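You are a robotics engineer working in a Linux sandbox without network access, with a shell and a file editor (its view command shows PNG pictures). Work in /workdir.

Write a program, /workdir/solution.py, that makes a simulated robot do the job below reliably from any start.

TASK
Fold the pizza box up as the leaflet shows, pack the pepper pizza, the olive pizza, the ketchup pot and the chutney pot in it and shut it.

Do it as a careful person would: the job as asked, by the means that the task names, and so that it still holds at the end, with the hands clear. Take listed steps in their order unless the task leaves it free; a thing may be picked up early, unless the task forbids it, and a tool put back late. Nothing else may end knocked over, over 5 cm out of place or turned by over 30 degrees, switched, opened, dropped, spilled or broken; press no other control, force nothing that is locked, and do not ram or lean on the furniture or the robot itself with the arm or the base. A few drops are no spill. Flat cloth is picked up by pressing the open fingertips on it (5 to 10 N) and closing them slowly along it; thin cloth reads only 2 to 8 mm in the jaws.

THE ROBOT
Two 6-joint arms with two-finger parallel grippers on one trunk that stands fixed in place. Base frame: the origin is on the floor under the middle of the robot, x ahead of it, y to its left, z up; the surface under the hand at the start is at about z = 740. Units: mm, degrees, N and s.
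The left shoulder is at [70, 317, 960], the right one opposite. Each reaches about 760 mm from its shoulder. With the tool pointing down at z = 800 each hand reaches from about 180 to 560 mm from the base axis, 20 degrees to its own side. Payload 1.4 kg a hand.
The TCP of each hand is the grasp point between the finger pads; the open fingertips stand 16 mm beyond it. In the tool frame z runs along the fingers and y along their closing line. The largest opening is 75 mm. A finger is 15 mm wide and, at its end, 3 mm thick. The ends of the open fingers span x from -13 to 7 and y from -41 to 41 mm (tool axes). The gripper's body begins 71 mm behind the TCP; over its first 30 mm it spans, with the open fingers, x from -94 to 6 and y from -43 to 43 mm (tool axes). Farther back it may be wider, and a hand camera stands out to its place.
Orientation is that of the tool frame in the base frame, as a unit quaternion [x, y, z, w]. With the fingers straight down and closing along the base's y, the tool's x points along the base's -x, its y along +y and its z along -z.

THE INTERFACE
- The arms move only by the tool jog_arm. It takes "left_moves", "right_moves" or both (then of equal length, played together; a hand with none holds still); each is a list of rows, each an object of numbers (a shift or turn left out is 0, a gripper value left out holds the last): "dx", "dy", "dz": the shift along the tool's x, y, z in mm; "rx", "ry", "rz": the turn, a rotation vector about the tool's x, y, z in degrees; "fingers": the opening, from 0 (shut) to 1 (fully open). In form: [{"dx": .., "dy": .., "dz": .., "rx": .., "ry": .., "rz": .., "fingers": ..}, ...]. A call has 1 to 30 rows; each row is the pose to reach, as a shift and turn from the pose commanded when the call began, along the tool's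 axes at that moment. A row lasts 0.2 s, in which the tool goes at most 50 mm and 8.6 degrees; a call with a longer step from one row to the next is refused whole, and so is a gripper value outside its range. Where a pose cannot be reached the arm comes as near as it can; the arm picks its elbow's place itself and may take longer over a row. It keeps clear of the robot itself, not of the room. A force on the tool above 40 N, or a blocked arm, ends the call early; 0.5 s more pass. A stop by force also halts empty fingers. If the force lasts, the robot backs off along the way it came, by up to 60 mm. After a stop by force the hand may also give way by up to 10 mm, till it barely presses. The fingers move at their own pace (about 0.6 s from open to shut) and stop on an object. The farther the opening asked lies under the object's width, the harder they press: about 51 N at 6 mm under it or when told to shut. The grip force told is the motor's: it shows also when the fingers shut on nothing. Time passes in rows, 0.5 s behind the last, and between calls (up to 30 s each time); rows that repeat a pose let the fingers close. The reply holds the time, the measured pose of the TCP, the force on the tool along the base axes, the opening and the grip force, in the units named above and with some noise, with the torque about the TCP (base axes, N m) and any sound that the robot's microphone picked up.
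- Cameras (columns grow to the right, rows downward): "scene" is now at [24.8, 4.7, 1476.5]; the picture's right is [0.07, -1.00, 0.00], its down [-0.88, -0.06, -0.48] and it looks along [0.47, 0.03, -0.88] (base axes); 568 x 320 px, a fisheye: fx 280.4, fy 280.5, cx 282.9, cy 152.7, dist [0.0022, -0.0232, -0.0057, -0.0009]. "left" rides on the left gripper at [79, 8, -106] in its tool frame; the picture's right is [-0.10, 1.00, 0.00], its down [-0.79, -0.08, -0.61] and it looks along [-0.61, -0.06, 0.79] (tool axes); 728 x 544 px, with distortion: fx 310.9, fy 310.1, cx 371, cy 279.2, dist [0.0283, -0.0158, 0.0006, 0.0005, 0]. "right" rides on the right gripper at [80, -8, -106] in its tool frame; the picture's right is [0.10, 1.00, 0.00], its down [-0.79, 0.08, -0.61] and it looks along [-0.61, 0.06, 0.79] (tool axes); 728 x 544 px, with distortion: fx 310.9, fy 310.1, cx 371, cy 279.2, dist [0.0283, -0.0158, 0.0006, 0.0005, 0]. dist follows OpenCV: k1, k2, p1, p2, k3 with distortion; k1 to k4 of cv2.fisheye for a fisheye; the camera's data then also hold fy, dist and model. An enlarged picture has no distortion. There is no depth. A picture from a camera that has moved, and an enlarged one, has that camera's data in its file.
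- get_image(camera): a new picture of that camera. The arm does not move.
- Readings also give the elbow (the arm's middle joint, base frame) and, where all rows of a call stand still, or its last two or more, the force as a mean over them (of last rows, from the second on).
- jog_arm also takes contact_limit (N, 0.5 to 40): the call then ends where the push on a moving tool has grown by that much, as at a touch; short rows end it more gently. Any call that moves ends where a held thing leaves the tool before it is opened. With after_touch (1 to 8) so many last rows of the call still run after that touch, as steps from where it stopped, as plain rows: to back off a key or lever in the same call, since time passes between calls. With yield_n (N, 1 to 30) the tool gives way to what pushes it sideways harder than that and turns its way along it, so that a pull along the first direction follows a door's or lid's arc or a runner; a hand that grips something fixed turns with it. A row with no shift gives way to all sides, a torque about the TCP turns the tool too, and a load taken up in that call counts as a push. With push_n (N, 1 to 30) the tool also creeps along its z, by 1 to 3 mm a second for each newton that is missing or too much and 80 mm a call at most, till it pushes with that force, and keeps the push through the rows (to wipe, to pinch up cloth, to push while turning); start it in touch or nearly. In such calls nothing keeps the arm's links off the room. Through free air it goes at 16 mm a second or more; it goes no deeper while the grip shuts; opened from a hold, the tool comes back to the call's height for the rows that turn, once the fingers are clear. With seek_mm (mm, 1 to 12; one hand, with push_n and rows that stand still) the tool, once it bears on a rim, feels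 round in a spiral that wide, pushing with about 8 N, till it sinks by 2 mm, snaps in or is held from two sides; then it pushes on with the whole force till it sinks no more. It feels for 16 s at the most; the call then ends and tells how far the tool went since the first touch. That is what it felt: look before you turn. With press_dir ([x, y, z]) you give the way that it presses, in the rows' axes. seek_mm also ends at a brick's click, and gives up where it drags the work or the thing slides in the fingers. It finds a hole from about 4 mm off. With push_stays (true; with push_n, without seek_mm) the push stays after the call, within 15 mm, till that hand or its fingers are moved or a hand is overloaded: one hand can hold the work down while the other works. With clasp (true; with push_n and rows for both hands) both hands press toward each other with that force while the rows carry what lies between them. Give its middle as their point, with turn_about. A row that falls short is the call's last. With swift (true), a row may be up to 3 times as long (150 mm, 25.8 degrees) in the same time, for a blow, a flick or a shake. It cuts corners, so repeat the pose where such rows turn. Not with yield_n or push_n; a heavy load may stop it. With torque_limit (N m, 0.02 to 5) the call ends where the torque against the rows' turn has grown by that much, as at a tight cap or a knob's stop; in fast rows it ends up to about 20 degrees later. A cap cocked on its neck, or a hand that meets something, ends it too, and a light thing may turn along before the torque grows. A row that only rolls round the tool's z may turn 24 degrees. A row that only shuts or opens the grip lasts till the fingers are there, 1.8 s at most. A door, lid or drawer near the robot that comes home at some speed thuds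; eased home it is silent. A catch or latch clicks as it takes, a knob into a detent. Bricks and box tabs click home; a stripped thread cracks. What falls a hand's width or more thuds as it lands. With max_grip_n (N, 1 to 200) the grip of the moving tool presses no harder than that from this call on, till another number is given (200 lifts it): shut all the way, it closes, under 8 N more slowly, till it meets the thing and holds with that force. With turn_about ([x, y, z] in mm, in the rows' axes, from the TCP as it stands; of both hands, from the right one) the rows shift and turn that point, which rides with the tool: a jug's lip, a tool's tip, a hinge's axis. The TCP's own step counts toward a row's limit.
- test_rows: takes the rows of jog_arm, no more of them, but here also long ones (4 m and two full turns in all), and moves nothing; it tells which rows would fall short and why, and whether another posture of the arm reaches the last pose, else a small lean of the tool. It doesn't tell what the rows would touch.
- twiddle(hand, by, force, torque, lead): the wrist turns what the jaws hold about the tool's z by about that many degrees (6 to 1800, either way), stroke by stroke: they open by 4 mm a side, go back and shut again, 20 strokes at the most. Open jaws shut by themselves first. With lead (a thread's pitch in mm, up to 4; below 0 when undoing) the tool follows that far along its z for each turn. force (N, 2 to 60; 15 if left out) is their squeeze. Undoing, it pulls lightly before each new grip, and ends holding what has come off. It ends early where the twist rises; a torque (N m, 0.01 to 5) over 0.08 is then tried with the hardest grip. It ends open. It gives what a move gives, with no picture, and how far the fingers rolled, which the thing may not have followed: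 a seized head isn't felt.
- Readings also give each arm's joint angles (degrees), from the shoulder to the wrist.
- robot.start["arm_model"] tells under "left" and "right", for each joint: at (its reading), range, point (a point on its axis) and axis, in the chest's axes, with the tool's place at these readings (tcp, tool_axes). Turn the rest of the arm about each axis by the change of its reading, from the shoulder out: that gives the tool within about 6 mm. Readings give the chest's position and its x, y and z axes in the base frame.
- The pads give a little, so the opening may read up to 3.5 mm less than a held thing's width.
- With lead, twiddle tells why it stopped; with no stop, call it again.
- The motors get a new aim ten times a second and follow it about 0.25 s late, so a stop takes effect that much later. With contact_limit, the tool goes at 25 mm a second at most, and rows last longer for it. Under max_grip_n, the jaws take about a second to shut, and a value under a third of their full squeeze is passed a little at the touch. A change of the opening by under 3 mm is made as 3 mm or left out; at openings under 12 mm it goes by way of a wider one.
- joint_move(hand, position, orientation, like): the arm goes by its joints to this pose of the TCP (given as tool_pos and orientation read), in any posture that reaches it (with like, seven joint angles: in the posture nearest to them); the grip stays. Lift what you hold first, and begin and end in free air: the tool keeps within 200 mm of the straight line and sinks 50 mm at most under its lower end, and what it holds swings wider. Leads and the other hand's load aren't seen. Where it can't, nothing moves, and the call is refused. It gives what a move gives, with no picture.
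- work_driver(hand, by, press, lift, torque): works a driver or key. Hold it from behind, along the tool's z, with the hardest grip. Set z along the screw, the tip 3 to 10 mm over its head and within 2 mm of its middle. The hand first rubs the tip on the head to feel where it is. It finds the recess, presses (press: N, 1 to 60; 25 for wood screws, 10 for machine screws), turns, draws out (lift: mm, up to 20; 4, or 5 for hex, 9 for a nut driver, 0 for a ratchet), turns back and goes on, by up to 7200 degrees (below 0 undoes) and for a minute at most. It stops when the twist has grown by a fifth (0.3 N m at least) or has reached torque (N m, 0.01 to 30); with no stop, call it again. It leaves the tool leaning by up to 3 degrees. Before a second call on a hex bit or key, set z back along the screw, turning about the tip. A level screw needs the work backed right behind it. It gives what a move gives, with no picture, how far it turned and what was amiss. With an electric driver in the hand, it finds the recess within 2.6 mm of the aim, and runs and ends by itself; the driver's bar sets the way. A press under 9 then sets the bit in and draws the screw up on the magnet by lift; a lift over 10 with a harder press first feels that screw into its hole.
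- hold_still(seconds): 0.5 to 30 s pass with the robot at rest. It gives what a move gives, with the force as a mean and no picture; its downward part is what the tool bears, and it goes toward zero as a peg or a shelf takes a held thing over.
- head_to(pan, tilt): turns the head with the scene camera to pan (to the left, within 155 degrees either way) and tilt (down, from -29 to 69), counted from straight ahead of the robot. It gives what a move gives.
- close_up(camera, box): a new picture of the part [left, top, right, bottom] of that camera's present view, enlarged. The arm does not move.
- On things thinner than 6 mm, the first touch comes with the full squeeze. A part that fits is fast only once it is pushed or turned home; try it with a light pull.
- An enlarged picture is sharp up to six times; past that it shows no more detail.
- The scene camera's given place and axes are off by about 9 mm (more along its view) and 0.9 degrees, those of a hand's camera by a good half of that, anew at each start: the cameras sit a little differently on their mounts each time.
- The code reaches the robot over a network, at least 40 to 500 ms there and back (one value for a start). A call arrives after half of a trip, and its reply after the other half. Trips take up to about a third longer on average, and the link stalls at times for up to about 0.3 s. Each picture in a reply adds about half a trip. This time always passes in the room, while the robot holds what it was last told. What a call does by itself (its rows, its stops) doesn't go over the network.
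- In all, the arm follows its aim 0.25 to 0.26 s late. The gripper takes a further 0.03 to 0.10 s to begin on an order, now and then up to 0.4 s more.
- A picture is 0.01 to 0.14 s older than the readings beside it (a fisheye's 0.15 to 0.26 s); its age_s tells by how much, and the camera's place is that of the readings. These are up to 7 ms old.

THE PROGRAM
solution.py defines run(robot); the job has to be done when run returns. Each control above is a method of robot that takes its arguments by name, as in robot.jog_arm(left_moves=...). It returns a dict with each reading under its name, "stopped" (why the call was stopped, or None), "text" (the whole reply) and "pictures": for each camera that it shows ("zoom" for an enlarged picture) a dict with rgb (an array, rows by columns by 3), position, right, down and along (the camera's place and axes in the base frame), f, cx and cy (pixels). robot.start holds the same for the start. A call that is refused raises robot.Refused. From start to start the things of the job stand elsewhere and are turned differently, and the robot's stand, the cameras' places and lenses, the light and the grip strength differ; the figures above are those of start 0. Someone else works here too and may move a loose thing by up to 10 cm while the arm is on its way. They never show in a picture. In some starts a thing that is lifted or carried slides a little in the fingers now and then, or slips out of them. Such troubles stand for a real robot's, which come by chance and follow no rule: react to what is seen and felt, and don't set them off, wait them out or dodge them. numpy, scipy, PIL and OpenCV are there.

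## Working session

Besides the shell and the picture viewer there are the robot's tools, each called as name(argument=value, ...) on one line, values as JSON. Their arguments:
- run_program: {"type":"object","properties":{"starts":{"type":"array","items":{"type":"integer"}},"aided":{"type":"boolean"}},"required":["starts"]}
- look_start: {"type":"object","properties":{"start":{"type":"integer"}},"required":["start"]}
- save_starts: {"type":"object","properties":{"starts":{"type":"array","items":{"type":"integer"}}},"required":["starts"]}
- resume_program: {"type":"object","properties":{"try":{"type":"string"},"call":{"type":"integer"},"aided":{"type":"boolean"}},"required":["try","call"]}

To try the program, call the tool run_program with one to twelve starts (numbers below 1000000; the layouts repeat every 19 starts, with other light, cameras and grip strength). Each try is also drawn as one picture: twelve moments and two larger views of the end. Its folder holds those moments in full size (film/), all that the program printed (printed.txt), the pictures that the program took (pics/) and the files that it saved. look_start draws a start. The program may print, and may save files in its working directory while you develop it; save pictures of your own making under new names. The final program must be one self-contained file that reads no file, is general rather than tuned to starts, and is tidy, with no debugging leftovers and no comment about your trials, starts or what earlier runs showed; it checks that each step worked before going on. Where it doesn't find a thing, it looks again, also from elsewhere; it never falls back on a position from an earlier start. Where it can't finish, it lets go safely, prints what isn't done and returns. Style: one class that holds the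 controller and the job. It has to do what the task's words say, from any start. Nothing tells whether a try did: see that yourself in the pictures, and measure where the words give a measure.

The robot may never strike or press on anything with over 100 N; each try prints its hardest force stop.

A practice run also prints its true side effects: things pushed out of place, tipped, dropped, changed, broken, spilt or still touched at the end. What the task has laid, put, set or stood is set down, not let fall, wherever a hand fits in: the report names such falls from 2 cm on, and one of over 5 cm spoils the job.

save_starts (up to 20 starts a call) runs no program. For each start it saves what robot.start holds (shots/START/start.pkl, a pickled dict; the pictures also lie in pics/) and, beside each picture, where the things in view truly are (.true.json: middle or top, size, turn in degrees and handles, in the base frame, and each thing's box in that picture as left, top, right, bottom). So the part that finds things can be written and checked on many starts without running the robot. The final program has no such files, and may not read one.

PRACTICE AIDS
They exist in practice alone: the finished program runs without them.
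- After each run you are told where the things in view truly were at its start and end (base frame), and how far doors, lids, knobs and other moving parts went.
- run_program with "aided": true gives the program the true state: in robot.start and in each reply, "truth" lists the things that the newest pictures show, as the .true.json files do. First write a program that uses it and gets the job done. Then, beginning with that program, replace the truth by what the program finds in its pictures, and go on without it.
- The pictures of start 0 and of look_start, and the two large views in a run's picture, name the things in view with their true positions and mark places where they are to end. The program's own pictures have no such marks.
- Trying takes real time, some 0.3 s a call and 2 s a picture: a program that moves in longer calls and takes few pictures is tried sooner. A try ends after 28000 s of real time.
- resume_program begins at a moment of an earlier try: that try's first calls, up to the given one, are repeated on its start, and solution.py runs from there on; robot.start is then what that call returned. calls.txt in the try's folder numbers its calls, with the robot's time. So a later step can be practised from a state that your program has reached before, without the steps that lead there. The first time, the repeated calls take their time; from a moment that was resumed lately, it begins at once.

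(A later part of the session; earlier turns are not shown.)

```bash
cd /workdir; cat src/b_arm.py
```

```text
    # ---------------------------------------------------------------- kinematics

    @staticmethod
    def chain(hand, q):
        """The TCP, the tool's axes, and the shoulder, elbow, wrist and roll joints at the joint angles q."""
        s = MIRROR[hand]
        frame = about(2, s * q[..., 0])
        joints = [vec(60, -300 * s, 960) + 20 * frame[..., 0]]
        pitches = np.cumsum(q[..., 1:4], -1) - [0, ELBOW_BEND, 0]
        for i, length in enumerate((UPPER_ARM, FOREARM, WRIST)):
            link = frame @ about(1, pitches[..., i])
            joints.append(joints[-1] + length * link[..., 2])
        axes = link @ about(0, s * (q[..., 4] - 90)) @ about(2, s * q[..., 5])
        return joints[-1] + axes @ WRIST_TO_TCP, axes, joints

    @staticmethod
    def solve(hand, position, axes):
        """The joint angles for a pose of the TCP; out of reach, the arm is stretched toward it."""
        s = MIRROR[hand]
        w = position - axes @ WRIST_TO_TCP - vec(60, -300 * s, 960)
        swing = np.degrees(np.arctan2(w[..., 1], w[..., 0]))
        m = about(2, -swing) @ axes
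        pitch = np.degrees(np.arctan2(m[..., 0, 2], m[..., 2, 2])) % 360
        yaw = np.degrees(np.arcsin(np.clip(-m[..., 1, 2], -1, 1)))
        n = about(0, -yaw) @ about(1, -pitch) @ m
        roll = np.degrees(np.arctan2(n[..., 1, 0], n[..., 0, 0]))
        c, sn = cos_sin(pitch)
        r, z = np.hypot(w[..., 0], w[..., 1]) - 20 - WRIST * sn, w[..., 2] - WRIST * c
        bend = np.arccos(np.clip((r * r + z * z - UPPER_ARM ** 2 - FOREARM ** 2) / (2 * UPPER_ARM * FOREARM), -1, 1))
        shoulder = np.degrees(np.arctan2(r, z) - np.arctan2(FOREARM * np.sin(bend), UPPER_ARM + FOREARM * np.cos(bend)))
        elbow = np.degrees(bend) + ELBOW_BEND
        return np.stack([s * swing, shoulder, elbow, pitch - shoulder - elbow, 90 + s * yaw, s * roll], -1)

    def joint_margin(self, hand, q):
        q = q - self.offsets[hand]
        return np.minimum(q - JOINT_MIN, JOINT_MAX - q).min(-1)

    def read_pose(self, hand):
        return vec(*self.reading[hand + '_tool_pos']), Rotation.from_quat(self.reading[hand + '_orientation']).as_matrix()

    def joints(self, hand):
        """The true joint angles, by the readings and the calibration."""
        return self.solve(hand, *self.read_pose(hand)) + self.offsets[hand]

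    def aimed_joints(self, hand):
        return self.solve(hand, *self.aim[hand]) + self.offsets[hand] - self.trim[hand]

    def pose(self, hand):
        return self.chain(hand, self.joints(hand))[:2]

    def force(self, hand):
        return vec(*self.reading[hand + '_contact_force'])

    def spring(self, hand, q, point, force):
        """How far the soft joints must be aimed past q for a point of the tool to push with this force."""
        position, axes, _ = self.chain(hand, q + np.vstack([np.zeros(6), 0.01 * np.eye(6)]))
        moved = position + axes @ point
        torque = (moved[1:] - moved[0]) @ force / np.radians(0.01) / 1000
        return np.clip(np.degrees(torque / STIFFNESS), -9.5, 9.5)

    # ---------------------------------------------------------------- motion

    def call(self, control, **arguments):
        reply = getattr(self.robot, control)(**arguments)
        if 'left_tool_pos' in reply:
            self.reading = reply
        self.heard += str(reply.get('heard', ''))
        return reply

    def play(self, paths, **options):
        """Plays rows of true joint angles and opening (7 numbers each), for one hand or for both together.
        Gives why it ended early, or None, and the number of rows that are done."""
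        count = max(len(path) for path in paths.values())
        for first in range(0, count, 30):
            moves, ends = {}, {}
            for hand, path in paths.items():
                rows = np.asarray(path)[np.minimum(np.arange(first, min(first + 30, count)), len(path) - 1)]
                position, axes, _ = self.chain(hand, rows[:, :6] - self.offsets[hand] + self.trim[hand])
                origin, frame = self.aim[hand]
                values = np.c_[(position - origin) @ frame, turn_vector(frame.T @ axes), np.clip(rows[:, 6] / OPEN, 0, 1)]
                moves[hand + '_moves'] = [dict(zip(('dx', 'dy', 'dz', 'rx', 'ry', 'rz', 'fingers'), row))
                                          for row in values.tolist()]
                ends[hand] = (position[-1], axes[-1]), rows[-1, 6]
                self.adrift[hand] |= np.diff(np.r_[self.opening[hand], rows[:, 6]]).max() > 0.5
            reply = self.call('jog_arm', **moves, **options)
            short = [f'{key}: {reply[key]}' for key in reply if 'hand out of reach' in key]
            stopped = reply['stopped'] or ''.join(short)
            for hand, (aim, opening) in ends.items():
                self.aim[hand] = self.read_pose(hand) if stopped else aim
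                self.opening[hand] = opening
                self.adrift[hand] |= bool(short)
            if stopped:
                row = re.search(r'row (\d+)', stopped)
                return stopped, first + (int(row[1]) if row else 0)
        return None, count

    def anchor(self, hand):
        """Makes sure of the commanded pose, from which the rows count: letting go of a thing shifts it."""
        if not self.adrift[hand]:
            return
        position, axes = self.read_pose(hand)
        try:
            self.call('joint_move', hand=hand, position=position.tolist(), like=self.reading[hand + '_joint angles'],
                      orientation=Rotation.from_matrix(axes).as_quat().tolist())
            self.adrift[hand], self.aim[hand] = False, (position, axes)
        except self.robot.Refused:
            pass

    def rows_through(self, hand, waypoints, step=45.0, spin=8.0):
        """Rows from the present aim through the waypoints, straight in the joints between them."""
        rows = [np.r_[self.aimed_joints(hand), self.opening[hand]]]
        for waypoint in waypoints:
            for count in itertools.count(1):
                part = np.linspace(rows[-1], waypoint, count + 1)
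                position, axes, _ = self.chain(hand, part[:, :6])
                turns = np.linalg.norm(turn_vector(axes[:-1].transpose(0, 2, 1) @ axes[1:]), axis=1)
                if np.linalg.norm(np.diff(position, axis=0), axis=1).max() <= step and turns.max() <= spin:
                    break
            rows += list(part[1:])
        return rows[1:]

    def waypoint(self, hand, place, axes, opening=None, finger=0, force=(0, 0, 0)):
        """Joint angles and opening that put a fingertip (-1, 1, or 0 for between them) at a place, pushing."""
        opening = self.opening[hand] if opening is None else opening
        point = vec(0, finger * opening / 2, TIP)
        q = self.solve(hand, place - axes @ point, axes)
        return np.r_[q + self.spring(hand, q, point, vec(*force)), opening]

    def fingertip(self, hand, finger=0):
        position, axes = self.pose(hand)
        return position + axes @ vec(0, finger * self.reading[hand + '_grip_width'] / 2, TIP)

    def move(self, waypoints, step=12.0, rest=0, holding=False, **options):
        """Moves each hand through its waypoints; a stop by force is trouble. Tells whether a hold has lasted."""
        paths = {hand: self.rows_through(hand, points, step) for hand, points in waypoints.items()}
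        paths = {hand: path + path[-1:] * rest for hand, path in paths.items()}
        for _ in range(5):
            stopped, done = self.play(paths, **options)
            if not stopped or holding and 'left the tool' in stopped:
                return not stopped
            if 'left the tool' not in stopped and 'out of reach' not in stopped:
                break
            paths = {hand: self.rows_through(hand, path[done:] or path[-1:]) for hand, path in paths.items()}
        raise Trouble(f'the arm was stopped: {stopped}')

    def bear_down(self, hand, row, finger, force):
        """Trims the aim till the fingertip presses down with this force."""
        for _ in range(3):
            lacking = force - self.force(hand)[2]
            if abs(lacking) < 3.5:
                break
            self.trim[hand] = self.trim[hand] + self.spring(hand, row[:6], vec(0, finger * row[6] / 2, TIP), -np.clip(lacking, -10, 10) * Z)
            self.move({hand: [row]})

    def settle(self, hand, goal, step=20.0):
        """Goes to a waypoint in free air and trims the aim till the joints have got there."""
        self.anchor(hand)
        self.move({hand: [goal]}, step)
        for _ in range(6):
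            lacking = goal[:6] - self.joints(hand)
            self.trace(hand, lacking, self.chain(hand, goal[:6])[0] - self.pose(hand)[0])
            if np.linalg.norm(self.chain(hand, goal[:6])[0] - self.pose(hand)[0]) < 1.5 and abs(lacking).max() < 1.2:
                break
            self.trim[hand] = np.clip(self.trim[hand] + 0.8 * lacking, -3, 3)
            self.move({hand: [goal]})

    # ---------------------------------------------------------------- keeping clear

    @staticmethod
    def hand_balls(opening):
        fingers = FINGER_BALLS + [0, opening / 2, 0, 0]
        return np.vstack([fingers, fingers * [1, -1, 1, 1], HAND_BALLS])

    def arm_balls(self, hand, q, opening):
        """Middles and radii of balls that fill the hand and the arm."""
        position, axes, (shoulder, elbow, wrist, roll) = self.chain(hand, q)
        balls = self.hand_balls(opening)
        across = unit(np.cross(wrist - elbow, elbow - shoulder))
        knee = elbow + 58 * np.cross(across, wrist - elbow) / FOREARM + 14 * (wrist - elbow) / FOREARM
        links = [roll + 66 * np.cross(across, roll - wrist) / WRIST, (wrist + roll) / 2, wrist, 0.75 * wrist + 0.25 * knee,
                 (wrist + knee) / 2, 0.25 * wrist + 0.75 * knee, knee, elbow, (2 * elbow + shoulder) / 3, (elbow + 2 * shoulder) / 3]
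        middles = position[..., None, :] + balls[:, :3] @ np.swapaxes(axes, -1, -2)
        return np.concatenate([middles, np.stack(links, -2)], -2), np.r_[balls[:, 3], LINK_RADII]

    def room_distance(self, points):
        """Distance from the platform, the leaflet and whatever else stands on the table."""
        distance = box_distance(points, *PLATFORM)
        for origin, yaw, low, high, lean in self.obstacles.values():
            local = (points - origin) @ about(2, yaw)
            d = box_distance(local, low, high)
            if lean:
                c, s = cos_sin(lean)
                d = np.maximum(d, local[..., 2] * s - (local[..., 1] - low[1]) * c)
            distance = np.minimum(distance, d)
        return distance

    def things_distance(self, points, skip=(), things=None):
        """Distance from the tray, the pizzas and the pots."""
        distance = np.full(points.shape[:-1], 1e3)
        for name, pose in (self.things if things is None else things).items():
            if name not in skip:
                size = vec(*SIZES[name.split()[-1]])
                origin, frame = self.box_frame(pose)
                local = (points - origin) @ frame
                if name.endswith('pot'):
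                    local[..., 0], local[..., 1] = np.hypot(local[..., 0], local[..., 1]), 0
                distance = np.minimum(distance, box_distance(local, size * [-0.5, -0.5, 0], size * [0.5, 0.5, 1] + FLOOR * Z * (name != 'tray')))
        return distance

    def card_distance(self, points, angles, skip=()):
        """Distance of points in the box frame from the box's panels."""
        distance = np.full(points.shape[:-1], 1e3)
        for name, (axes, shift) in self.panel_frames(angles).items():
            if name not in skip:
                outline = np.array(PANELS[name][3])
                low, high = np.r_[outline.min(0), 0], np.r_[outline.max(0), CARD]
                distance = np.minimum(distance, box_distance((points - shift) @ axes, low, high))
        return distance

    @staticmethod
    def gap(first, second):
        """The least room between the balls of the two arms."""
        a, ra, b, rb = (np.float32(part) for part in (first[0], first[1] + ARM_MARGINS, second[0], second[1] + ARM_MARGINS))
        squares = (a * a).sum(-1)[..., :, None] + (b * b).sum(-1)[..., None, :] - 2 * a @ np.swapaxes(b, -1, -2)
        return (np.sqrt(np.maximum(squares, 0)) - ra[:, None] - rb).min((-1, -2))

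    def clearance(self, hand, q, opening):
        """How far the arm stays from everything at these joint angles, beyond what the other arm needs."""
        middles, radii = self.arm_balls(hand, q, opening)
        other = self.arm_balls(OTHER[hand], self.joints(OTHER[hand]), self.opening[OTHER[hand]])
        distance = np.minimum(self.room_distance(middles), np.minimum(self.things_distance(middles), middles[..., 2] - TABLE) - 12)
        if self.box is None:
            distance = np.minimum(distance, middles[..., 2] - TABLE - 100)
        else:
            distance = np.minimum(distance, self.card_distance(self.in_box(middles), self.angles) - 12)
        return np.minimum((distance - radii).min(-1), self.gap((middles, radii), other) - 25)

    def route(self, hand, goal, opening):
        """Waypoints through free air to the goal's joint angles."""
        ends = np.array([self.aimed_joints(hand), goal])
        width = max(opening, self.opening[hand])
        at_ends = self.clearance(hand, ends, width)
        places = self.chain(hand, ends)[0]
        even = np.linspace(0, 1, 10)[1:]
        shares = np.array([even ** 1.7, even, even, 1 - (1 - even) ** 1.7])[..., None]

        def shortfalls(vias):
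            corners = np.concatenate([np.tile(ends[0], (len(vias), 1, 1)), vias, np.tile(goal, (len(vias), 1, 1))], 1)
            steps = np.diff(corners, axis=1)
            q = corners[:, :-1, None] + steps[:, :, None] * shares
            away = np.linalg.norm(self.chain(hand, q)[0][..., None, :] - places, axis=-1)
            wanted = np.minimum((at_ends - 3 + 0.2 * away).min(-1), 30)
            return np.maximum(wanted - self.clearance(hand, q, width), 0), np.linalg.norm(steps, axis=-1)

        best = ends[0] + (goal - ends[0]) * vec(0.2, 0.5, 0.8)[:, None]
        if shortfalls(best[None])[0].max() == 0:
            return [goal]
        for number in range(24):
            noise = self.random.normal(size=(30, 3, 6)) + self.random.normal(size=(30, 1, 6))
            vias = best + noise * [8, 10, 12, 14, 10, 10] * self.random.uniform(0.1, 1.3, (30, 1, 1))
            vias[0], vias[1:8, :, 1] = best, vias[1:8, :, 1] - (15 if number == 0 else 0)
            vias = np.clip(vias, JOINT_MIN + self.offsets[hand] + 4, JOINT_MAX + self.offsets[hand] - 4)
            lacking, lengths = shortfalls(vias)
            worst = lacking.max((1, 2))
            chosen = np.argmin(30 * worst + (lacking.mean(2) * lengths).sum(1) + lengths.sum(1))
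            best = vias[chosen]
            if worst[chosen] < number / 4:
                break
        if worst[chosen] > 20:
            raise Trouble(f'no free way for the {hand} arm')
        return list(best) + [goal]

    def travel(self, hand, goal, rest=0):
        """Goes through free air to a waypoint."""
        self.trim[hand] = np.zeros(6)
        self.anchor(hand)
        self.move({hand: [np.r_[q, goal[6]] for q in self.route(hand, goal[:6], goal[6])]}, 45, rest)

    def park(self, *hands):
        for hand in hands:
            if abs(self.aimed_joints(hand) - PARKED).max() > 8:
                self.travel(hand, np.r_[PARKED, OPEN])

    # ---------------------------------------------------------------- the box's shape

    def box_frame(self, box=None):
        """The origin and axes of a pose on the table: x, y, turn and, where a hand has seen it so, height."""
        box = self.box if box is None else box
        return np.concatenate([box[..., :2], TABLE + box[..., 3:].sum(-1, keepdims=True)], -1), about(2, box[..., 2])

    def in_box(self, points):
        origin, axes = self.box_frame()
        return (points - origin) @ axes

    def in_room(self, points):
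        origin, axes = self.box_frame()
        return origin + np.asarray(points, float) @ axes.T

    @staticmethod
    def panel_frames(angles):
        """For each panel, the turn and shift that take it from the flat blank to its folded place."""
        shape = np.shape(angles['lid'])
        frames = {'base': (np.tile(np.eye(3), shape + (1, 1)), np.zeros(shape + (3,)))}
        for name, (parent, crease, axis, _) in PANELS.items():
            if parent:
                axes, shift = frames[parent]
                pivot, fold = vec(*crease, CARD / 2), about(abs(axis).argmax(), axis.sum() * angles[name])
                frames[name] = axes @ fold, shift + apply(axes, pivot - fold @ pivot)
        return frames

    @staticmethod
    def border_points(spacing=5.0):
        """Points round all panels of the flat blank: their panels, places and outward directions, and the panels
        whose creases they lie on (0 at a cut edge)."""
        borders = []
        loops = [(number, panel[3], 1) for number, panel in enumerate(PANELS.values())] + [(0, SLOT, -1), (0, mirrored(SLOT), -1)]
        for number, outline, sign in loops:
            for a, b in zip(np.array(outline), np.roll(outline, -1, 0)):
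                count = max(1, int(np.linalg.norm(b - a) / spacing))
                points = a + (b - a) * (np.arange(count)[:, None] + 0.5) / count
                normal = sign * unit(b - a)[::-1] * [1, -1]
                creases = np.max([inside(panel[3], points + 0.7 * normal) * (other != number) * max(other, number)
                                  for other, panel in enumerate(PANELS.values())], 0)
                borders += [(number, np.r_[point, CARD / 2], np.r_[normal, 0], crease) for point, crease in zip(points, creases)]
        return [np.array(column) for column in zip(*borders)]
```

```bash
cd /workdir; cat src/e_fold.py
```

```text
    # ---------------------------------------------------------------- strokes

    def on_panel(self, name, point, **changes):
        """Where a point of the flat blank lies in the box frame, with some creases at other angles."""
        angles = dict(self.angles, **{key.replace('_', ' '): value for key, value in changes.items()})
        axes, shift = self.panel_frames(angles)[name]
        return shift + axes @ vec(*point)

    def stroke(self, way, place, force=(0, 0, 0), opening=None, axes=None):
        """The waypoint for the working fingertip of an option at a place in the box frame, or in the option's own."""
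        origin, frame = self.box_frame(way.get('frame'))
        return self.waypoint(way['hand'], origin + frame @ place, frame @ (way['axes'][0] if axes is None else axes),
                             way['opening'] if opening is None else opening, way['finger'], frame @ vec(*force))

    def felt(self, way):
        """Where the working fingertip is, in the box frame."""
        origin, frame = self.box_frame(way.get('frame'))
        return (self.fingertip(way['hand'], way['finger']) - origin) @ frame

    def press(self, hold, push=(0, 0, 0)):
        """Presses the base on the table, bracing it against a push."""
        hand, spot = hold['hand'], hold['spot']
        self.settle(hand, self.stroke(hold, spot + 10 * Z))
        self.move({hand: [self.stroke(hold, spot - 3 * Z)]}, 5)
        spot = self.felt(hold)
        force = -24 * Z - push
        self.move({hand: [self.stroke(hold, spot, share * force) for share in (0.33, 0.67, 1)]}, 8)
        self.bear_down(hand, self.stroke(hold, spot, force), 0, 23)
        self.st('hold', hand)

    def let_up(self, hold):
        spot = self.felt(hold)
        self.move({hold['hand']: [self.stroke(hold, spot, -6 * Z), self.stroke(hold, spot + 8 * Z), self.stroke(hold, spot + 68 * Z)]}, 20)

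    def ear_pose(self, ear, flip, lean, angle, side):
        """The place between the fingertips and the tool's axes that hold an ear at these angles of its own and of its side."""
        sign, end = SIDES[ear.split()[0]], 1 if 'back' in ear else -1
        axes, shift = self.panel_frames({**self.angles, ear: angle, PANELS[ear][0]: side})[ear]
        grasp = np.stack([flip * end * Y, np.cross(-sign * X, flip * end * Y), -sign * X], 1) @ about(1, -flip * lean)
        return shift + axes @ vec(sign * 131, end * (93.1 + 40 - lean / 8), CARD / 2), axes @ grasp

    def ear_options(self, ear):
        """Ways to take an ear from above and turn it in, all the way or a part of it."""
        options, start = [], self.angles[ear]
        grasps = [(1, 0), (1, 14), (1, 28), (-1, -24), (-1, -12), (-1, 0), (-1, 12), (-1, 24)]
        for (flip, lean), askew, (most, cost) in itertools.product(grasps, (0, 24), ((145, 0), (132, 0.6), (100, 2.8), (80, 3.2))):
            if most > 100 or start < 30:
                above = self.ear_pose(ear, flip, lean, start, 86)[0] + 50 * Z
                places, axes = zip(*[self.ear_pose(ear, flip, lean, angle, 86) for angle in np.linspace(start + askew, most, 5)])
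                options.append(self.option(np.array([axes[0], *axes]), [above, *places], 44, cost=cost + (lean / 40) ** 2 + askew / 80,
                                           flip=flip, lean=lean, most=most, askew=askew))
        return options

    def fold_ear(self, way, ear):
        hand, side, most = way['hand'], self.angles[PANELS[ear][0]], way['most']

        def hold(angle, side, opening, height=0.0, askew=0.0):
            place = self.ear_pose(ear, way['flip'], way['lean'], angle, side)[0]
            axes = self.ear_pose(ear, way['flip'], way['lean'], angle + askew, side)[1]
            return self.stroke(way, place + height * Z, opening=opening, axes=axes)

        start, upright = self.angles[ear], np.clip(side, 84, 88)
        self.settle(hand, hold(start, side, 44, 30, way['askew']))
        self.move({hand: [hold(start, side, 44, 0, way['askew']), hold(start, side, 16, 0, way['askew']),
                          hold(start + way['askew'], upright, 0)]}, 10, rest=4, max_grip_n=25)
        self.st('grip', hand)
        start += way['askew']
        self.expect_between(ear, start - 30, 98)
        for part in np.array_split(np.linspace(start, most, 24), 3):
            self.move({hand: [hold(angle, upright, 0) for angle in part]}, 12)
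            self.st(f'ear {part[-1]:.0f}', hand)
        held, reached = 1.2 < self.reading[hand + '_grip_width'] < 5, most
        if 100 < most < 145:
            self.move({hand: [hold(most, upright, 13)] * 3 + [hold(angle, upright, 13, askew=most - angle)
                                                             for angle in np.linspace(most, 147 - 3.5 * way['flip'], 5)]}, 8)
            reached = 145
            self.st('ear pushed', hand)
        self.snap()
        self.call('hold_still', seconds=12 if most > 100 else 5)
        rest = 0.62 * reached
        if held:
            self.expect(9, **{ear: max(0.6 * reached - 2, start)})
        self.doubts[PANELS[ear][0]] = 0 if self.locked else 6
        self.move({hand: [hold(angle, upright, 13 * (reached > most)) for angle in np.linspace(most, rest, 10)] + [hold(rest, upright, 30)] * 3 + [hold(rest, upright, 30, 55)]}, 15)
        self.st('rest', hand)

    def front_options(self):
        """Ways to raise the front wall with one finger and to fold its inner wall over with the other."""
        path = [(-210, 60, 32), (-199, 0, 10), (-199, 0, 32), (-115, 70, 32), (-180, 30, 40), (-112, 50, 40), (-112, 32, 23), (-122, 12, 0), (-122, 75, 0)]
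        return [self.option([self.tool_axes(Y, back, lean, flip) for _, _, back in path], [(x, y, z) for y, z, _ in path], OPEN, -flip,
                            (lean / 35) ** 2 + abs(x) / 100, x=x, lean=lean, flip=flip)
                for x, lean, flip in itertools.product((-20, 0, 20), (-26, -13, 0, 13, 26), (1, -1))]

    def lift_front(self, way, push):
        """Bends the flat front wall up a little by its edge, then gets a fingertip under it and swings it up."""
        hand, low = way['hand'], 5 * abs(cos_sin(way['lean'])[1])

        def hook(back, angle, radius, push=0.0, lift=0.0, height=0.0):
            c, s = cos_sin(angle)
            place = vec(way['x'], -96.6 - radius * c, radius * s + low + height)
            return self.stroke(way, place, (0, push * c + lift * s, lift * c - push * s), axes=self.tool_axes(Y, back, way['lean'], way['flip']))

        def meet_edge(back, push, down):
            self.settle(hand, hook(back, 0, 114, height=8))
            self.move({hand: [hook(back, 0, 111, height=-3)]}, 4)
            ground = self.felt(way)[2] - low + 3.5 - 1.5 * down
            self.move({hand: [hook(back, 0, 111, height=ground)] + [hook(back, 0, 102.7, share * push, -down, ground) for share in (0, 0.3, 0.6, 0.8, 1, 1)]}, 6)
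            self.st('edge', hand, way['finger'])

        flat = self.on_panel('inner wall', (0, -199, 0))[2] < 7
        self.expect(15, front_wall=28)
        self.expect(10, wall_top=self.angles['wall top'] + 4, inner_wall=self.angles['inner wall'] + 1)
        if flat:
            meet_edge(10, push, 3)
            self.move({hand: [hook(10, angle, 102.7 - angle / 10, push * (1 - angle / 120), 3) for angle in np.linspace(3, 33, 8)]}, 10)
            self.st('up', hand, way['finger'])
            self.move({hand: [hook(10, 16, 102, 8), hook(10, 6, 103, 2), hook(10, 7, 118)]}, 12)
        meet_edge(32, 8, 0)
        for stages in (((4, 100, 10, 3), (20, 96, 10, 3)), ((20, 96, 10, 3), (45, 80, 4, 3)), ((45, 80, 4, 3), (76, 72, 1, 3))):
            self.move({hand: [hook(32, *stage) for stage in np.linspace(*stages, 6)]}, 8)
            self.st(f'lift {stages[1][0]}', hand, way['finger'])
        self.move({hand: [hook(32, angle, radius) for angle, radius in ((60, 76), (45, 80), (28, 88), (26, 130), (50, 150))]}, 14)
        self.st('rest', hand, way['finger'])

    def astride(self, way, y, z, back, opening=OPEN, push=0.0, load=(0, 0, 0), asked=None):
        """The waypoint with the outer fingertip at a place by the front wall and pushing, the inner one bearing a load."""
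        row = self.stroke(way, vec(way['x'], y, z), push * Y, opening, self.tool_axes(Y, back, way['lean'], way['flip']))
        row[:6] += self.spring(way['hand'], row[:6], vec(0, -way['finger'] * opening / 2, TIP), self.box_frame()[1] @ vec(*load))
        return np.r_[row[:6], opening if asked is None else asked]

    def fold_inner_wall(self, way):
        """Pushes the front wall upright and folds the inner wall over the ears. The wall top has to give first, which
        takes a short lever; a long one then does the rest gently, so that the ears stay where they are."""
        hand, wall, bent = way['hand'], self.angles['front wall'], self.angles['wall top'] + self.angles['inner wall']

        def over(bend, back, radius, gap, force, wall=90, off=0):
            upright, place = (self.on_panel('inner wall', (0, -153.3 - radius, -off), front_wall=angle, wall_top=min(bend, 90),
                                            inner_wall=max(bend - 90, 0)) for angle in (90, wall))
            (c, s), (ahead, down) = cos_sin(back), cos_sin(bend)
            opening = max((upright[1] + 98.1 + gap) / c, 14)
            return self.astride(way, place[1] - opening * c, place[2] - opening * s + 8 * abs(cos_sin(way['lean'])[1]), back, opening,
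                                2 * (gap == 0), (0, force * max(ahead, 0), -force * down))

        def push_up(radius):
            self.settle(hand, over(bent, 40, radius, 10, 0, max(wall - 16, 12), 2))
            self.move({hand: [over(bent, 40, radius, 10, 0, angle, 2) for angle in np.linspace(wall - 10, 90, 12)]}, 8)
            self.st('wall', hand, -way['finger'])

        def fold(stages):
            for stage in stages:
                self.move({hand: [over(*stage)]}, 6, rest=1, max_grip_n=200)
                self.st(f'over {stage[0]}', hand, -way['finger'])

        def behind(angle):
            _, y, z = self.on_panel('front wall', (0, -152, -1), front_wall=angle)
            height = min(z - 4, 16)
            return self.astride(way, y + height / 4, min(z - height + max(angle - 70, 0) / 2, 45), 14, push=2 + angle / 30)

        edge, top = self.on_panel('inner wall', (0, -199.3, 0)), self.on_panel('front wall', (0, -152, -1))
        self.expect(25, front_wall=50, wall_top=50, inner_wall=45)
        if bent < 56:
            _, y, z = edge
            self.move({hand: [self.astride(way, min(y, -150) - 45, height, 40, 14) for height in (z + 30, z - 25)]}, 20)
            if bent < 28:
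                push_up(17)
                fold([(18, 40, 17, 10, 11), (32, 40, 17, 9, 13), (46, 40, 18, 9, 12), (60, 39, 19, 9, 10), (72, 36, 20, 9, 8)])
                wall, bent = 52, 32
                self.move({hand: [over(bend, 40, 19, 10, 0) for bend in (55, 40)] + [over(bent, 40, 19, 10, 0, angle, 6) for angle in (80, 60, 40)]}, 10)
                self.st('back', hand, -way['finger'])
            push_up(30)
            stages = [(36, 40, 30, 9, 6), (48, 40, 30, 9, 8), (62, 38, 30, 9, 7), (76, 33, 30, 8, 6), (90, 24, 31, 5, 6)]
            fold([stage for stage in stages if stage[0] > bent])
        else:
            _, y, z = top
            self.move({hand: [self.astride(way, y - 12, 100, 14)]}, 20)
            self.settle(hand, self.astride(way, y - 12, z + 15, 14))
            self.move({hand: [self.astride(way, y - 12, max(z - 16, 1), 14)]}, 10)
            self.move({hand: [behind(angle) for angle in np.linspace(wall, 90, 12)]}, 8)
            self.move({hand: [self.astride(way, -98.1, 44, back, push=5) for back in (20, 27, 34, 40)]}, 8)
            fold([(54, 40, 30, 0, 0), (72, 33, 31, 0, 3), (90, 24, 31, 0, 6)])
        fold([(110, 15, 32, 0, 8), (125, 11, 34, 0, 6), (140, 7, 36, 0, 4), (150, 3, 39, 0, 3)])

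    def seat_tabs(self, way):
        """Pinches the double wall flat and draws it down, till its tabs click into their slots."""
        hand = way['hand']
        for height in (15, 13, 11):
            self.move({hand: [self.astride(way, -98.1, height, 0, 28, 3)]}, 6, max_grip_n=200)
            self.move({hand: [self.astride(way, -98.1, height, 0, 12, 3, asked=0)]}, 4, rest=6)
            self.st('pinch', hand, way['finger'])
            if self.reading[hand + '_grip_width'] < 12:
                for grip in (20, 12, 5):
                    self.move({hand: [self.astride(way, -98.1, 10, 0, 10, load=-20 * Z, asked=0)]}, 4, rest=6, max_grip_n=grip)
                    self.st(f'eased {grip}', hand, way['finger'])
            if 'click' in self.heard:
                break
        top = self.felt(dict(way, finger=0))[1] - 1.5
        self.move({hand: [self.astride(way, -98.1 - gap, 14, 0, 10 + 2 * gap) for gap in (5, 10, 20, 32)] + [self.astride(way, -130, 80, 0, 74)]}, 15, max_grip_n=200)
        self.st('rest', hand, way['finger'])
        if 'click' not in self.heard:
            self.settle(hand, self.astride(way, top, 66, 0, 3))
            self.move({hand: [self.astride(way, top, 53, 0, 3, load=-force * Z) for force in (0, 10, 20)]}, 4, rest=3)
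            self.st('top', hand)
            self.move({hand: [self.astride(way, top, height, 0, 3) for height in (56, 90)]}, 15)
```

```bash
cd /workdir; cat src/j_job.py
```

```text
    # ---------------------------------------------------------------- keeping track

    def set_box(self, pose):
        """Notes a new place of the box and of what is in it, and where the tray belongs if the box may touch it."""
        packed = {name: self.relative(place, self.box) for name, place in self.things.items() if name not in self.loose_things()}
        self.box = pose[:3]
        self.things.update({name: self.absolute(place, self.box) for name, place in packed.items()})
        if self.home is None and self.card_distance(self.in_box(self.tray_outline(self.things['tray'])), self.angles).min() < 25:
            self.home = self.things['tray']

    def expect(self, doubt, **angles):
        """Notes at what angles a stroke should have left some creases, and how unsure that is."""
        for key, angle in angles.items():
            self.angles[key.replace('_', ' ')], self.doubts[key.replace('_', ' ')] = angle, doubt

    def expect_between(self, name, low, high):
        self.expect((high - low) / 4, **{name: (low + high) / 2})

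    def search_box(self, view, doubt, slack):
        """Fits the box to a view with all creases in some doubt, first widely and then near the best place."""
        known, doubts = self.box, {name: max(value, slack * (name not in LOCKED or not self.locked)) for name, value in self.doubts.items()}
        self.box = self.fit_box(view, doubts, doubt)[0][:3]
        fit = self.fit_box(view, doubts)
        self.box = known
        return fit

    def box_fits(self):
        """Fits of the box to ever wider searches, at last from a hand."""
        points = self.in_room(self.shape_points(self.angles))
        for margin, doubt in ((45, 30), (150, 100)):
            view = self.picture('scene', np.vstack([points + margin * shift for shift in (X + Y, -X - Y, X - Y + Z)]))
            if margin < 100:
                yield self.fit_box(view, self.doubts)
            yield self.search_box(view, doubt, doubt / 12)
        yield self.search_box(view, 30, 22)
        yield self.search_box(self.look_from_above(self.box), 100, 25)

    def look(self):
        """Parks the arms and sees where the box stands and how far it is folded."""
        self.park(*HANDS)
        fits = []
        for fit in self.box_fits():
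            fits.append(fit)
            pose, angles, score = max(fits, key=lambda fit: fit[2])
            if score > 77 - len(fits):
                break
        if score < 50:
            raise Trouble('the box is not to be seen')
        self.angles = angles
        self.set_box(pose)
        self.doubts = {name: min(doubt, 2) for name, doubt in self.doubts.items()}
        if (self.angles['right wing'] > 80 or self.home is not None) and self.angles['back wall'] < 30:
            self.look_at_things()
        if self.angles['back wall'] + self.angles['lid'] > 160 and self.contents_show():
            self.expect_open()
            raise Trouble('the lid is still open')

    def contents_show(self):
        view = self.picture('scene', self.grid(self.box, 150, 150, 20).reshape(-1, 3))
        return sum(self.find_thing(view, name, self.box, 90, {})[1] > 1.5 * LIKENESS for name in PLACES) > 1

    def expect_open(self):
        """Notes that the lid has sprung back."""
        self.expect(16, back_wall=58, lid=48, flap=60)

    def look_from_above(self, place):
        """A picture of a place on the table from the hand that gets the best view of it."""
        count, views = 2000, []
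        axes = turn(self.random.uniform(-45, 45, (count, 3)) * [1, 1, 0]) @ about(2, self.random.uniform(-180, 180, count)) @ np.diag([-1.0, 1, -1])
        away = self.random.uniform(260, 460, count)
        places = vec(*place[:2], TABLE) - apply(axes, vec(80, 0, -106) + away[:, None] * vec(-0.4, 0, 0.92))
        for hand in HANDS:
            q = self.solve(hand, places, axes)
            free = (self.joint_margin(hand, q) > 8) & (self.clearance(hand, q, OPEN) > 60) & (places[:, 2] > TABLE + 130)
            views += [(far - 500 * (tool @ vec(0.4, 0, -0.92))[2], hand, posture) for far, tool, posture in zip(away[free], axes[free], q[free])]
        if not views:
            raise Trouble('no hand can look there')
        _, hand, posture = min(views, key=lambda view: view[0])
        self.travel(hand, np.r_[posture, OPEN], rest=2)
        view = self.picture(hand)
        self.park(hand)
        return view

    def glance(self, way, most=35):
        """Sees the box from the hand that is about to work on it. Believes a shift only up to so much."""
        view = self.picture(way['hand'])
        pose, angles, score = self.fit_box(view, self.doubts)
        if score < 62:
            pose, angles, score = max((pose, angles, score + 4), self.fit_box(view, self.doubts, 35), key=lambda fit: fit[2])
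        if score < 48 or (abs(pose[:3] - self.box) > [35, 35, 14]).any():
            raise Trouble('the box is not as it was')
        self.angles.update({name: angles[name] for name, doubt in self.doubts.items() if doubt > 3})
        way['frame'] = np.clip(pose, np.r_[self.box, 0] - most, np.r_[self.box, 0] + most)
        self.set_box(way['frame'])

    def thing_views(self):
        """Ever wider views for the pizzas and the pots, at last from a hand: each with the middle and reach of the search."""
        def around(pose, reach):
            return self.picture('scene', self.grid(pose, reach + 30, reach + 30, 20).reshape(-1, 3)), pose, reach

        tray = self.things['tray']
        view = around(tray, 190)[0]
        pose, score = self.find_tray(view, tray, 120)
        if score < 0.1:
            pose, _ = self.find_tray(self.picture('scene'), tray, 400)
        self.things['tray'] = np.r_[pose[:2], tray[2] + (pose[2] - tray[2] + 90) % 180 - 90]
        yield [(view, pose, 190), around(self.box, 120)]
        yield [around(middle[:2] + shift, 150) for middle in (pose, self.box) for shift in itertools.product((-140, 140), repeat=2)]
        for middle in (pose, self.box):
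            yield [(self.look_from_above(middle), middle, 190)]

    def look_at_things(self):
        """Finds the tray, the pizzas and the pots."""
        found = {}
        for views in self.thing_views():
            for name in PLACES:
                if name not in found:
                    pose, score = max((self.find_thing(view, name, middle, reach, found) for view, middle, reach in views), key=lambda fit: fit[1])
                    found.update({name: pose} if score > LIKENESS else {})
            self.things.update(found)
            if len(found) == len(PLACES):
                return
        raise Trouble(f'not to be seen: {", ".join(name for name in PLACES if name not in found)}')

    # ---------------------------------------------------------------- the job

    def arrange(self, works, holds=None, shapes=()):
        """Chooses hands and postures for a step. Slides the box first where that makes the step easier."""
        for attempt in range(4):
            cost, _, way, hold = self.choose(works, holds, self.box[None], np.zeros(1))
            if attempt < 3 and (self.table_room(self.in_room(BORNE)).min() < 0 or any(self.box_room(self.box, shape) < 4 for shape in shapes)):
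                cost = np.inf
            if cost < 1.5 + attempt or attempt == 3:
                break
            least, place, _, _ = self.choose(works, holds, *self.placements(*shapes))
            self.note('place', cost, least, place)
            if least >= cost - 0.2 or abs(place - self.box).max() < 1:
                break
            self.slide(place)
            self.look()
        if way is None:
            raise Trouble('no hand can get at it')
        self.note('plan', cost, way, hold)
        return way, hold

    def approach(self, way, most=35):
        """Brings a hand over its work and looks from there."""
        place = way['tcp'][0] + way['axes'][0] @ vec(0, way['finger'] * way['opening'] / 2, TIP)
        self.travel(way['hand'], self.stroke(way, place), rest=2)
        self.glance(way, most)

    def let_go(self):
        """Opens the hands a little and lifts them off their work, setting them more upright on the way.
        Later plans shun the postures in which that was needed."""
        for hand in HANDS:
            if abs(self.aimed_joints(hand) - PARKED).max() > 8:
                self.shunned.append((hand, self.joints(hand)))
                self.trim[hand], tip, axes = np.zeros(6), self.fingertip(hand), self.pose(hand)[1]
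                righting = 30 * np.cross(axes[:, 2], -Z)
                opening = min(self.reading[hand + '_grip_width'] + 14, OPEN)
                for heights in ((0,), (0, 0, 0), (15, 40, 70)):
                    points = [self.waypoint(hand, tip + height * Z, turn(righting * height / 70) @ axes, opening) for height in heights]
                    self.play({hand: self.rows_through(hand, points, 20)}, max_grip_n=200)
                    self.anchor(hand)

    def bend(self, name, enough=None):
        """Overbends a panel, stroke by stroke, till it stays up. Its first strokes are short ones."""
        most, enough = BENDS[name.split()[-1]][0], enough or BENDS[name.split()[-1]][1]
        way, _ = self.arrange(self.straddle_options(name))
        self.doubts[name] = max(self.doubts[name], 10)
        self.approach(way)
        start, last_strokes, reached = self.box, 2, 0
        for dip in (0.2, 0.2, 0.8, 0.2, -0.4, 0.2, 1.3, 0.2, 0.8, 0.2):
            before = self.angles[name]
            last_strokes -= before > max(enough - 12, 30)
            if before >= enough or last_strokes < 0 or np.linalg.norm(self.box - start) > 25:
                break
            goal = most if before > 31 or before > 24 and reached > 69 else 52 + 0.8 * before
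            self.expect_between(name, before - 8, 0.6 * goal + 4)
            reached = self.straddle(way, before, goal, dip)
            self.expect_between(name, before - 8, max(0.6 * reached + 4, before + 4) + 6 * (reached > 140))
            for ear in self.angles:
                if PANELS[ear][0] == name and reached > 140:
                    self.expect_between(ear, -50, 4)
            self.glance(way)
        self.doubts[name] = 4
        self.move({way['hand']: [self.stroke(way, self.felt(way) + 45 * Z, axes=way['axes'][2])]}, 20)

    def side_options(self, name):
        inward = self.crease_of(name)[1][0]
        spots = [(x * inward, y, cost) for x, cost in ((-15, 0), (15, 0), (40, 0.5)) for y in (-62, 0, 62)]
        return self.swing_options(name), self.hold_options(spots, self.angles)

    def fold_side(self, name):
        """Starts a side with one hand. Then one hand holds the base down and the other overbends the side."""
        if self.angles[name] < 12:
            self.bend(name, 14)
            if self.angles[name] < 12:
                return
            self.park(*HANDS)
        try:
            way, hold = self.arrange(*self.side_options(name))
        except Trouble:
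            if self.angles[name] > 55:
                raise
            return self.bend(name, 60)
        self.doubts[name] = max(self.doubts[name], 10)
        self.approach(hold)
        self.press(hold, 4 * way['push'])
        self.approach(way)
        start = self.angles[name]
        self.expect_between(name, start - 8, 102)
        for ear in self.angles:
            if PANELS[ear][0] == name:
                self.expect_between(ear, -55, 4)
        self.swing_side(way, start, BENDS['side'][0])
        self.glance(way)
        self.doubts[name] = 4
        self.let_up(hold)

    def turn_ear(self, ear):
        spots = [(x, y, 0) for x in (-55, 0, 55) for y in (-55, 0, 60)]
        way, hold = self.arrange(self.ear_options(ear), self.hold_options(spots, self.angles))
        self.approach(hold)
        self.press(hold)
        self.doubts[ear] = max(self.doubts[ear], 12)
        self.approach(way)
        self.fold_ear(way, ear)
        self.let_up(hold)

    def roll_front(self):
        standing = self.angles['front wall'] > 84
        spots = [(x, y, cost) for x in (-55, 0, 55) for y, cost in ((25, 0), (48, 0.1), (68, 0.9))]
        way, hold = self.arrange(self.front_options(), self.hold_options(spots, self.angles))
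        self.approach(hold)
        self.press(hold, 6 * Y)
        self.approach(way)
        for push in (14, 18, 11, 16, None):
            if self.angles['front wall'] > 20:
                break
            if push is None:
                raise Trouble('the front wall stays flat')
            self.lift_front(way, push)
            self.glance(way)
        self.heard = ''
        self.fold_inner_wall(way)
        self.seat_tabs(way)
        self.locked = 'click' in self.heard or standing and self.tries['lock the front wall'] > 2
        if self.locked:
            self.expect(0, **LOCKED)
        self.let_up(hold)

    def is_packed(self, name):
        """Whether a thing lies near its place in the box, clear of the ways of the wings, the flap and the back wall."""
        x, y, angle = self.relative(self.things[name], self.box)
        half = vec(*SIZES[name.split()[-1]][:2]) / 2
        if name.endswith('pizza'):
            half = abs(about(2, angle)[:2, :2]) @ (half - 5) + 5
        return np.hypot(x - PLACES[name][0], y - PLACES[name][1]) < 18 and abs(x) + half[0] < 89 and -72 < y - half[1] and y + half[1] < 89

    def pack(self, name):
        """Puts a thing into the box, after bringing the box and the tray within one hand's reach."""
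        for attempt in range(3):
            cost, way, goal = self.plan_carry(name)
            if cost < 1.5 + attempt or attempt == 2:
                break
            least, box, tray = self.plan_packing([other for other in PLACES if not self.is_packed(other)])
            self.note('packing', cost, least, box, tray)
            if not np.isfinite(least) or abs(np.r_[box - self.box, tray - self.things['tray']]).max() < 1:
                break
            if abs(box - self.box).max() > 1:
                self.slide(box)
                self.look()
            if abs(tray - self.things['tray']).max() > 1:
                self.draw_tray(tray)
            self.look()
        if not np.isfinite(cost):
            raise Trouble('no hand can get at it')
        self.note('plan', cost, way)
        self.carry(name, way, goal)

    def tray_is_home(self):
        if self.home is None:
            return True
        off = self.things['tray'] - self.home
        return np.linalg.norm(off[:2]) < min(20 + 6 * self.tries['put the tray back'], 42) and abs(off[2]) < 14

    def raise_back(self):
        shapes = [{**self.angles, 'lid': angle} for angle in (15, 30, 50, 75)]
        way, hold = self.arrange(self.shut_options(), self.wall_options(), shapes)
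        self.approach(hold)
        self.hold_wall(hold)
        self.approach(way, 4)
        self.raise_lid(way, hold)

    def shut(self):
        way, post = self.arrange(self.tuck_options(), self.post_options(), [self.angles])
        self.doubts.update({'back wall': 6, 'lid': 6})
        self.approach(way)
        try:
            self.shut_lid(way, post)
        except Trouble:
            self.expect_open()
            raise
        self.expect(20, back_wall=80)
        self.expect(30, lid=90, flap=85)

    def press_lid(self):
        """Presses the tucked lid down on the walls."""
        spots = [self.on_panel('lid', (x, 290, 0)) for x in (-40, 0, 40)]
        options = [self.option(about(2, roll) @ self.tool_axes(Y, 0, lean), [spot + 60 * Z, spot], 0, cost=(lean / 40) ** 2 + abs(spot[0]) / 80, spot=spot)
                   for spot, roll, lean in itertools.product(spots, range(0, 360, 45), (-25, 0, 25))]
        way, _ = self.arrange(options)
        self.approach(way)
        hand, spot = way['hand'], way['spot']
        self.settle(hand, self.stroke(way, spot + 14 * Z))
        self.move({hand: [self.stroke(way, vec(*spot[:2], 53), -force * Z) for force in (0, 5, 9)]}, 4, rest=5)
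        self.st('pressed', hand)
        self.move({hand: [self.stroke(way, spot + height * Z) for height in (0, 60)]}, 12)
        self.expect(8, lid=self.angles['lid'], back_wall=self.angles['back wall'])

    def get_ready(self):
        for hand in HANDS:
            q = self.aimed_joints(hand)
            self.move({hand: [np.r_[q[0], PARKED[1:5], q[5], OPEN], np.r_[PARKED, OPEN]]}, 45)
        for pan, tilt in HEAD_POSES:
            self.call('head_to', pan=pan, tilt=tilt)
            self.call('hold_still', seconds=0.5)
            try:
                self.calibrate()
                self.look_at_things()
                break
            except Trouble as trouble:
                print(f'find the blank: {trouble}')
                self.park(*HANDS)
        else:
            raise Trouble('the things of the job are not all to be seen')
        places = self.placements()
        self.sides.sort(key=lambda side: self.choose(*self.side_options(f'{side} side'), *places)[0]
                        + self.choose(self.straddle_options(f'{side} side'), None, *places)[0])

    def steps(self):
        """The steps of the job in their order: what to do, whether it is done, and how to do it."""
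        angles = self.angles
        raised, swing = angles['back wall'] > 30, angles['back wall'] + angles['lid']

        def bend(name, settled):
            what = f'fold the {name}'
            return what, settled or angles[name] > BENDS[name.split()[-1]][2] - 2 * max(self.tries[what] - 1, 0), self.fold_side if name.endswith('side') else self.bend, name

        def ears(end, settled):
            return [(f'turn in the {ear}', settled or angles[ear] > 72, self.turn_ear, ear) for ear in (f'left {end} ear', f'right {end} ear')]

        sides = [bend(f'{side} side', self.locked or angles[f'{side} front ear'] > 30) for side in self.sides]
        return [*sides, *ears('front', self.locked), ('lock the front wall', self.locked, self.roll_front),
                *ears('back', raised or len(self.loose_things()) < len(self.things)), *[bend(name, raised) for name in ('flap', 'left wing', 'right wing')],
                *[(f'pack the {name}', raised or self.is_packed(name), self.pack, name) for name in PLACES],
                ('put the tray back', self.tray_is_home(), self.draw_tray, self.home),
                ('raise the back wall', angles['back wall'] > max(38 - 3 * max(self.tries['raise the back wall'] - 1, 0), 30), self.raise_back),
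                ('shut the lid', swing > 160, self.shut),
                ('press the lid home', swing > 177 - 2 * self.tries['press the lid home'], self.press_lid)]

    def work(self):
        """Looks, takes the first step that isn't done and looks again, till all are done."""
        while True:
            what = 'see the box'
            try:
                self.look()
                self.checkpoint(what)
                left = [step for step in self.steps() if not step[1]]
                self.undone = [step[0] for step in left]
                if not left:
                    return
                what, _, step, *arguments = left[0]
                if self.tries[what] < TRIES:
                    step(*arguments)
            except Trouble as trouble:
                print(f'{what}: {trouble}')
                self.let_go()
            else:
                self.shunned = []
            self.tries[what] += 1
            if self.tries[what] > TRIES:
                return

    def do_job(self):
        try:
            self.get_ready()
            self.work()
        except (Trouble, self.robot.Refused) as trouble:
            print(trouble)
            self.let_go()
        print('Not done: ' + '; '.join(self.undone) if self.undone else 'The box is folded, packed and shut.')
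```

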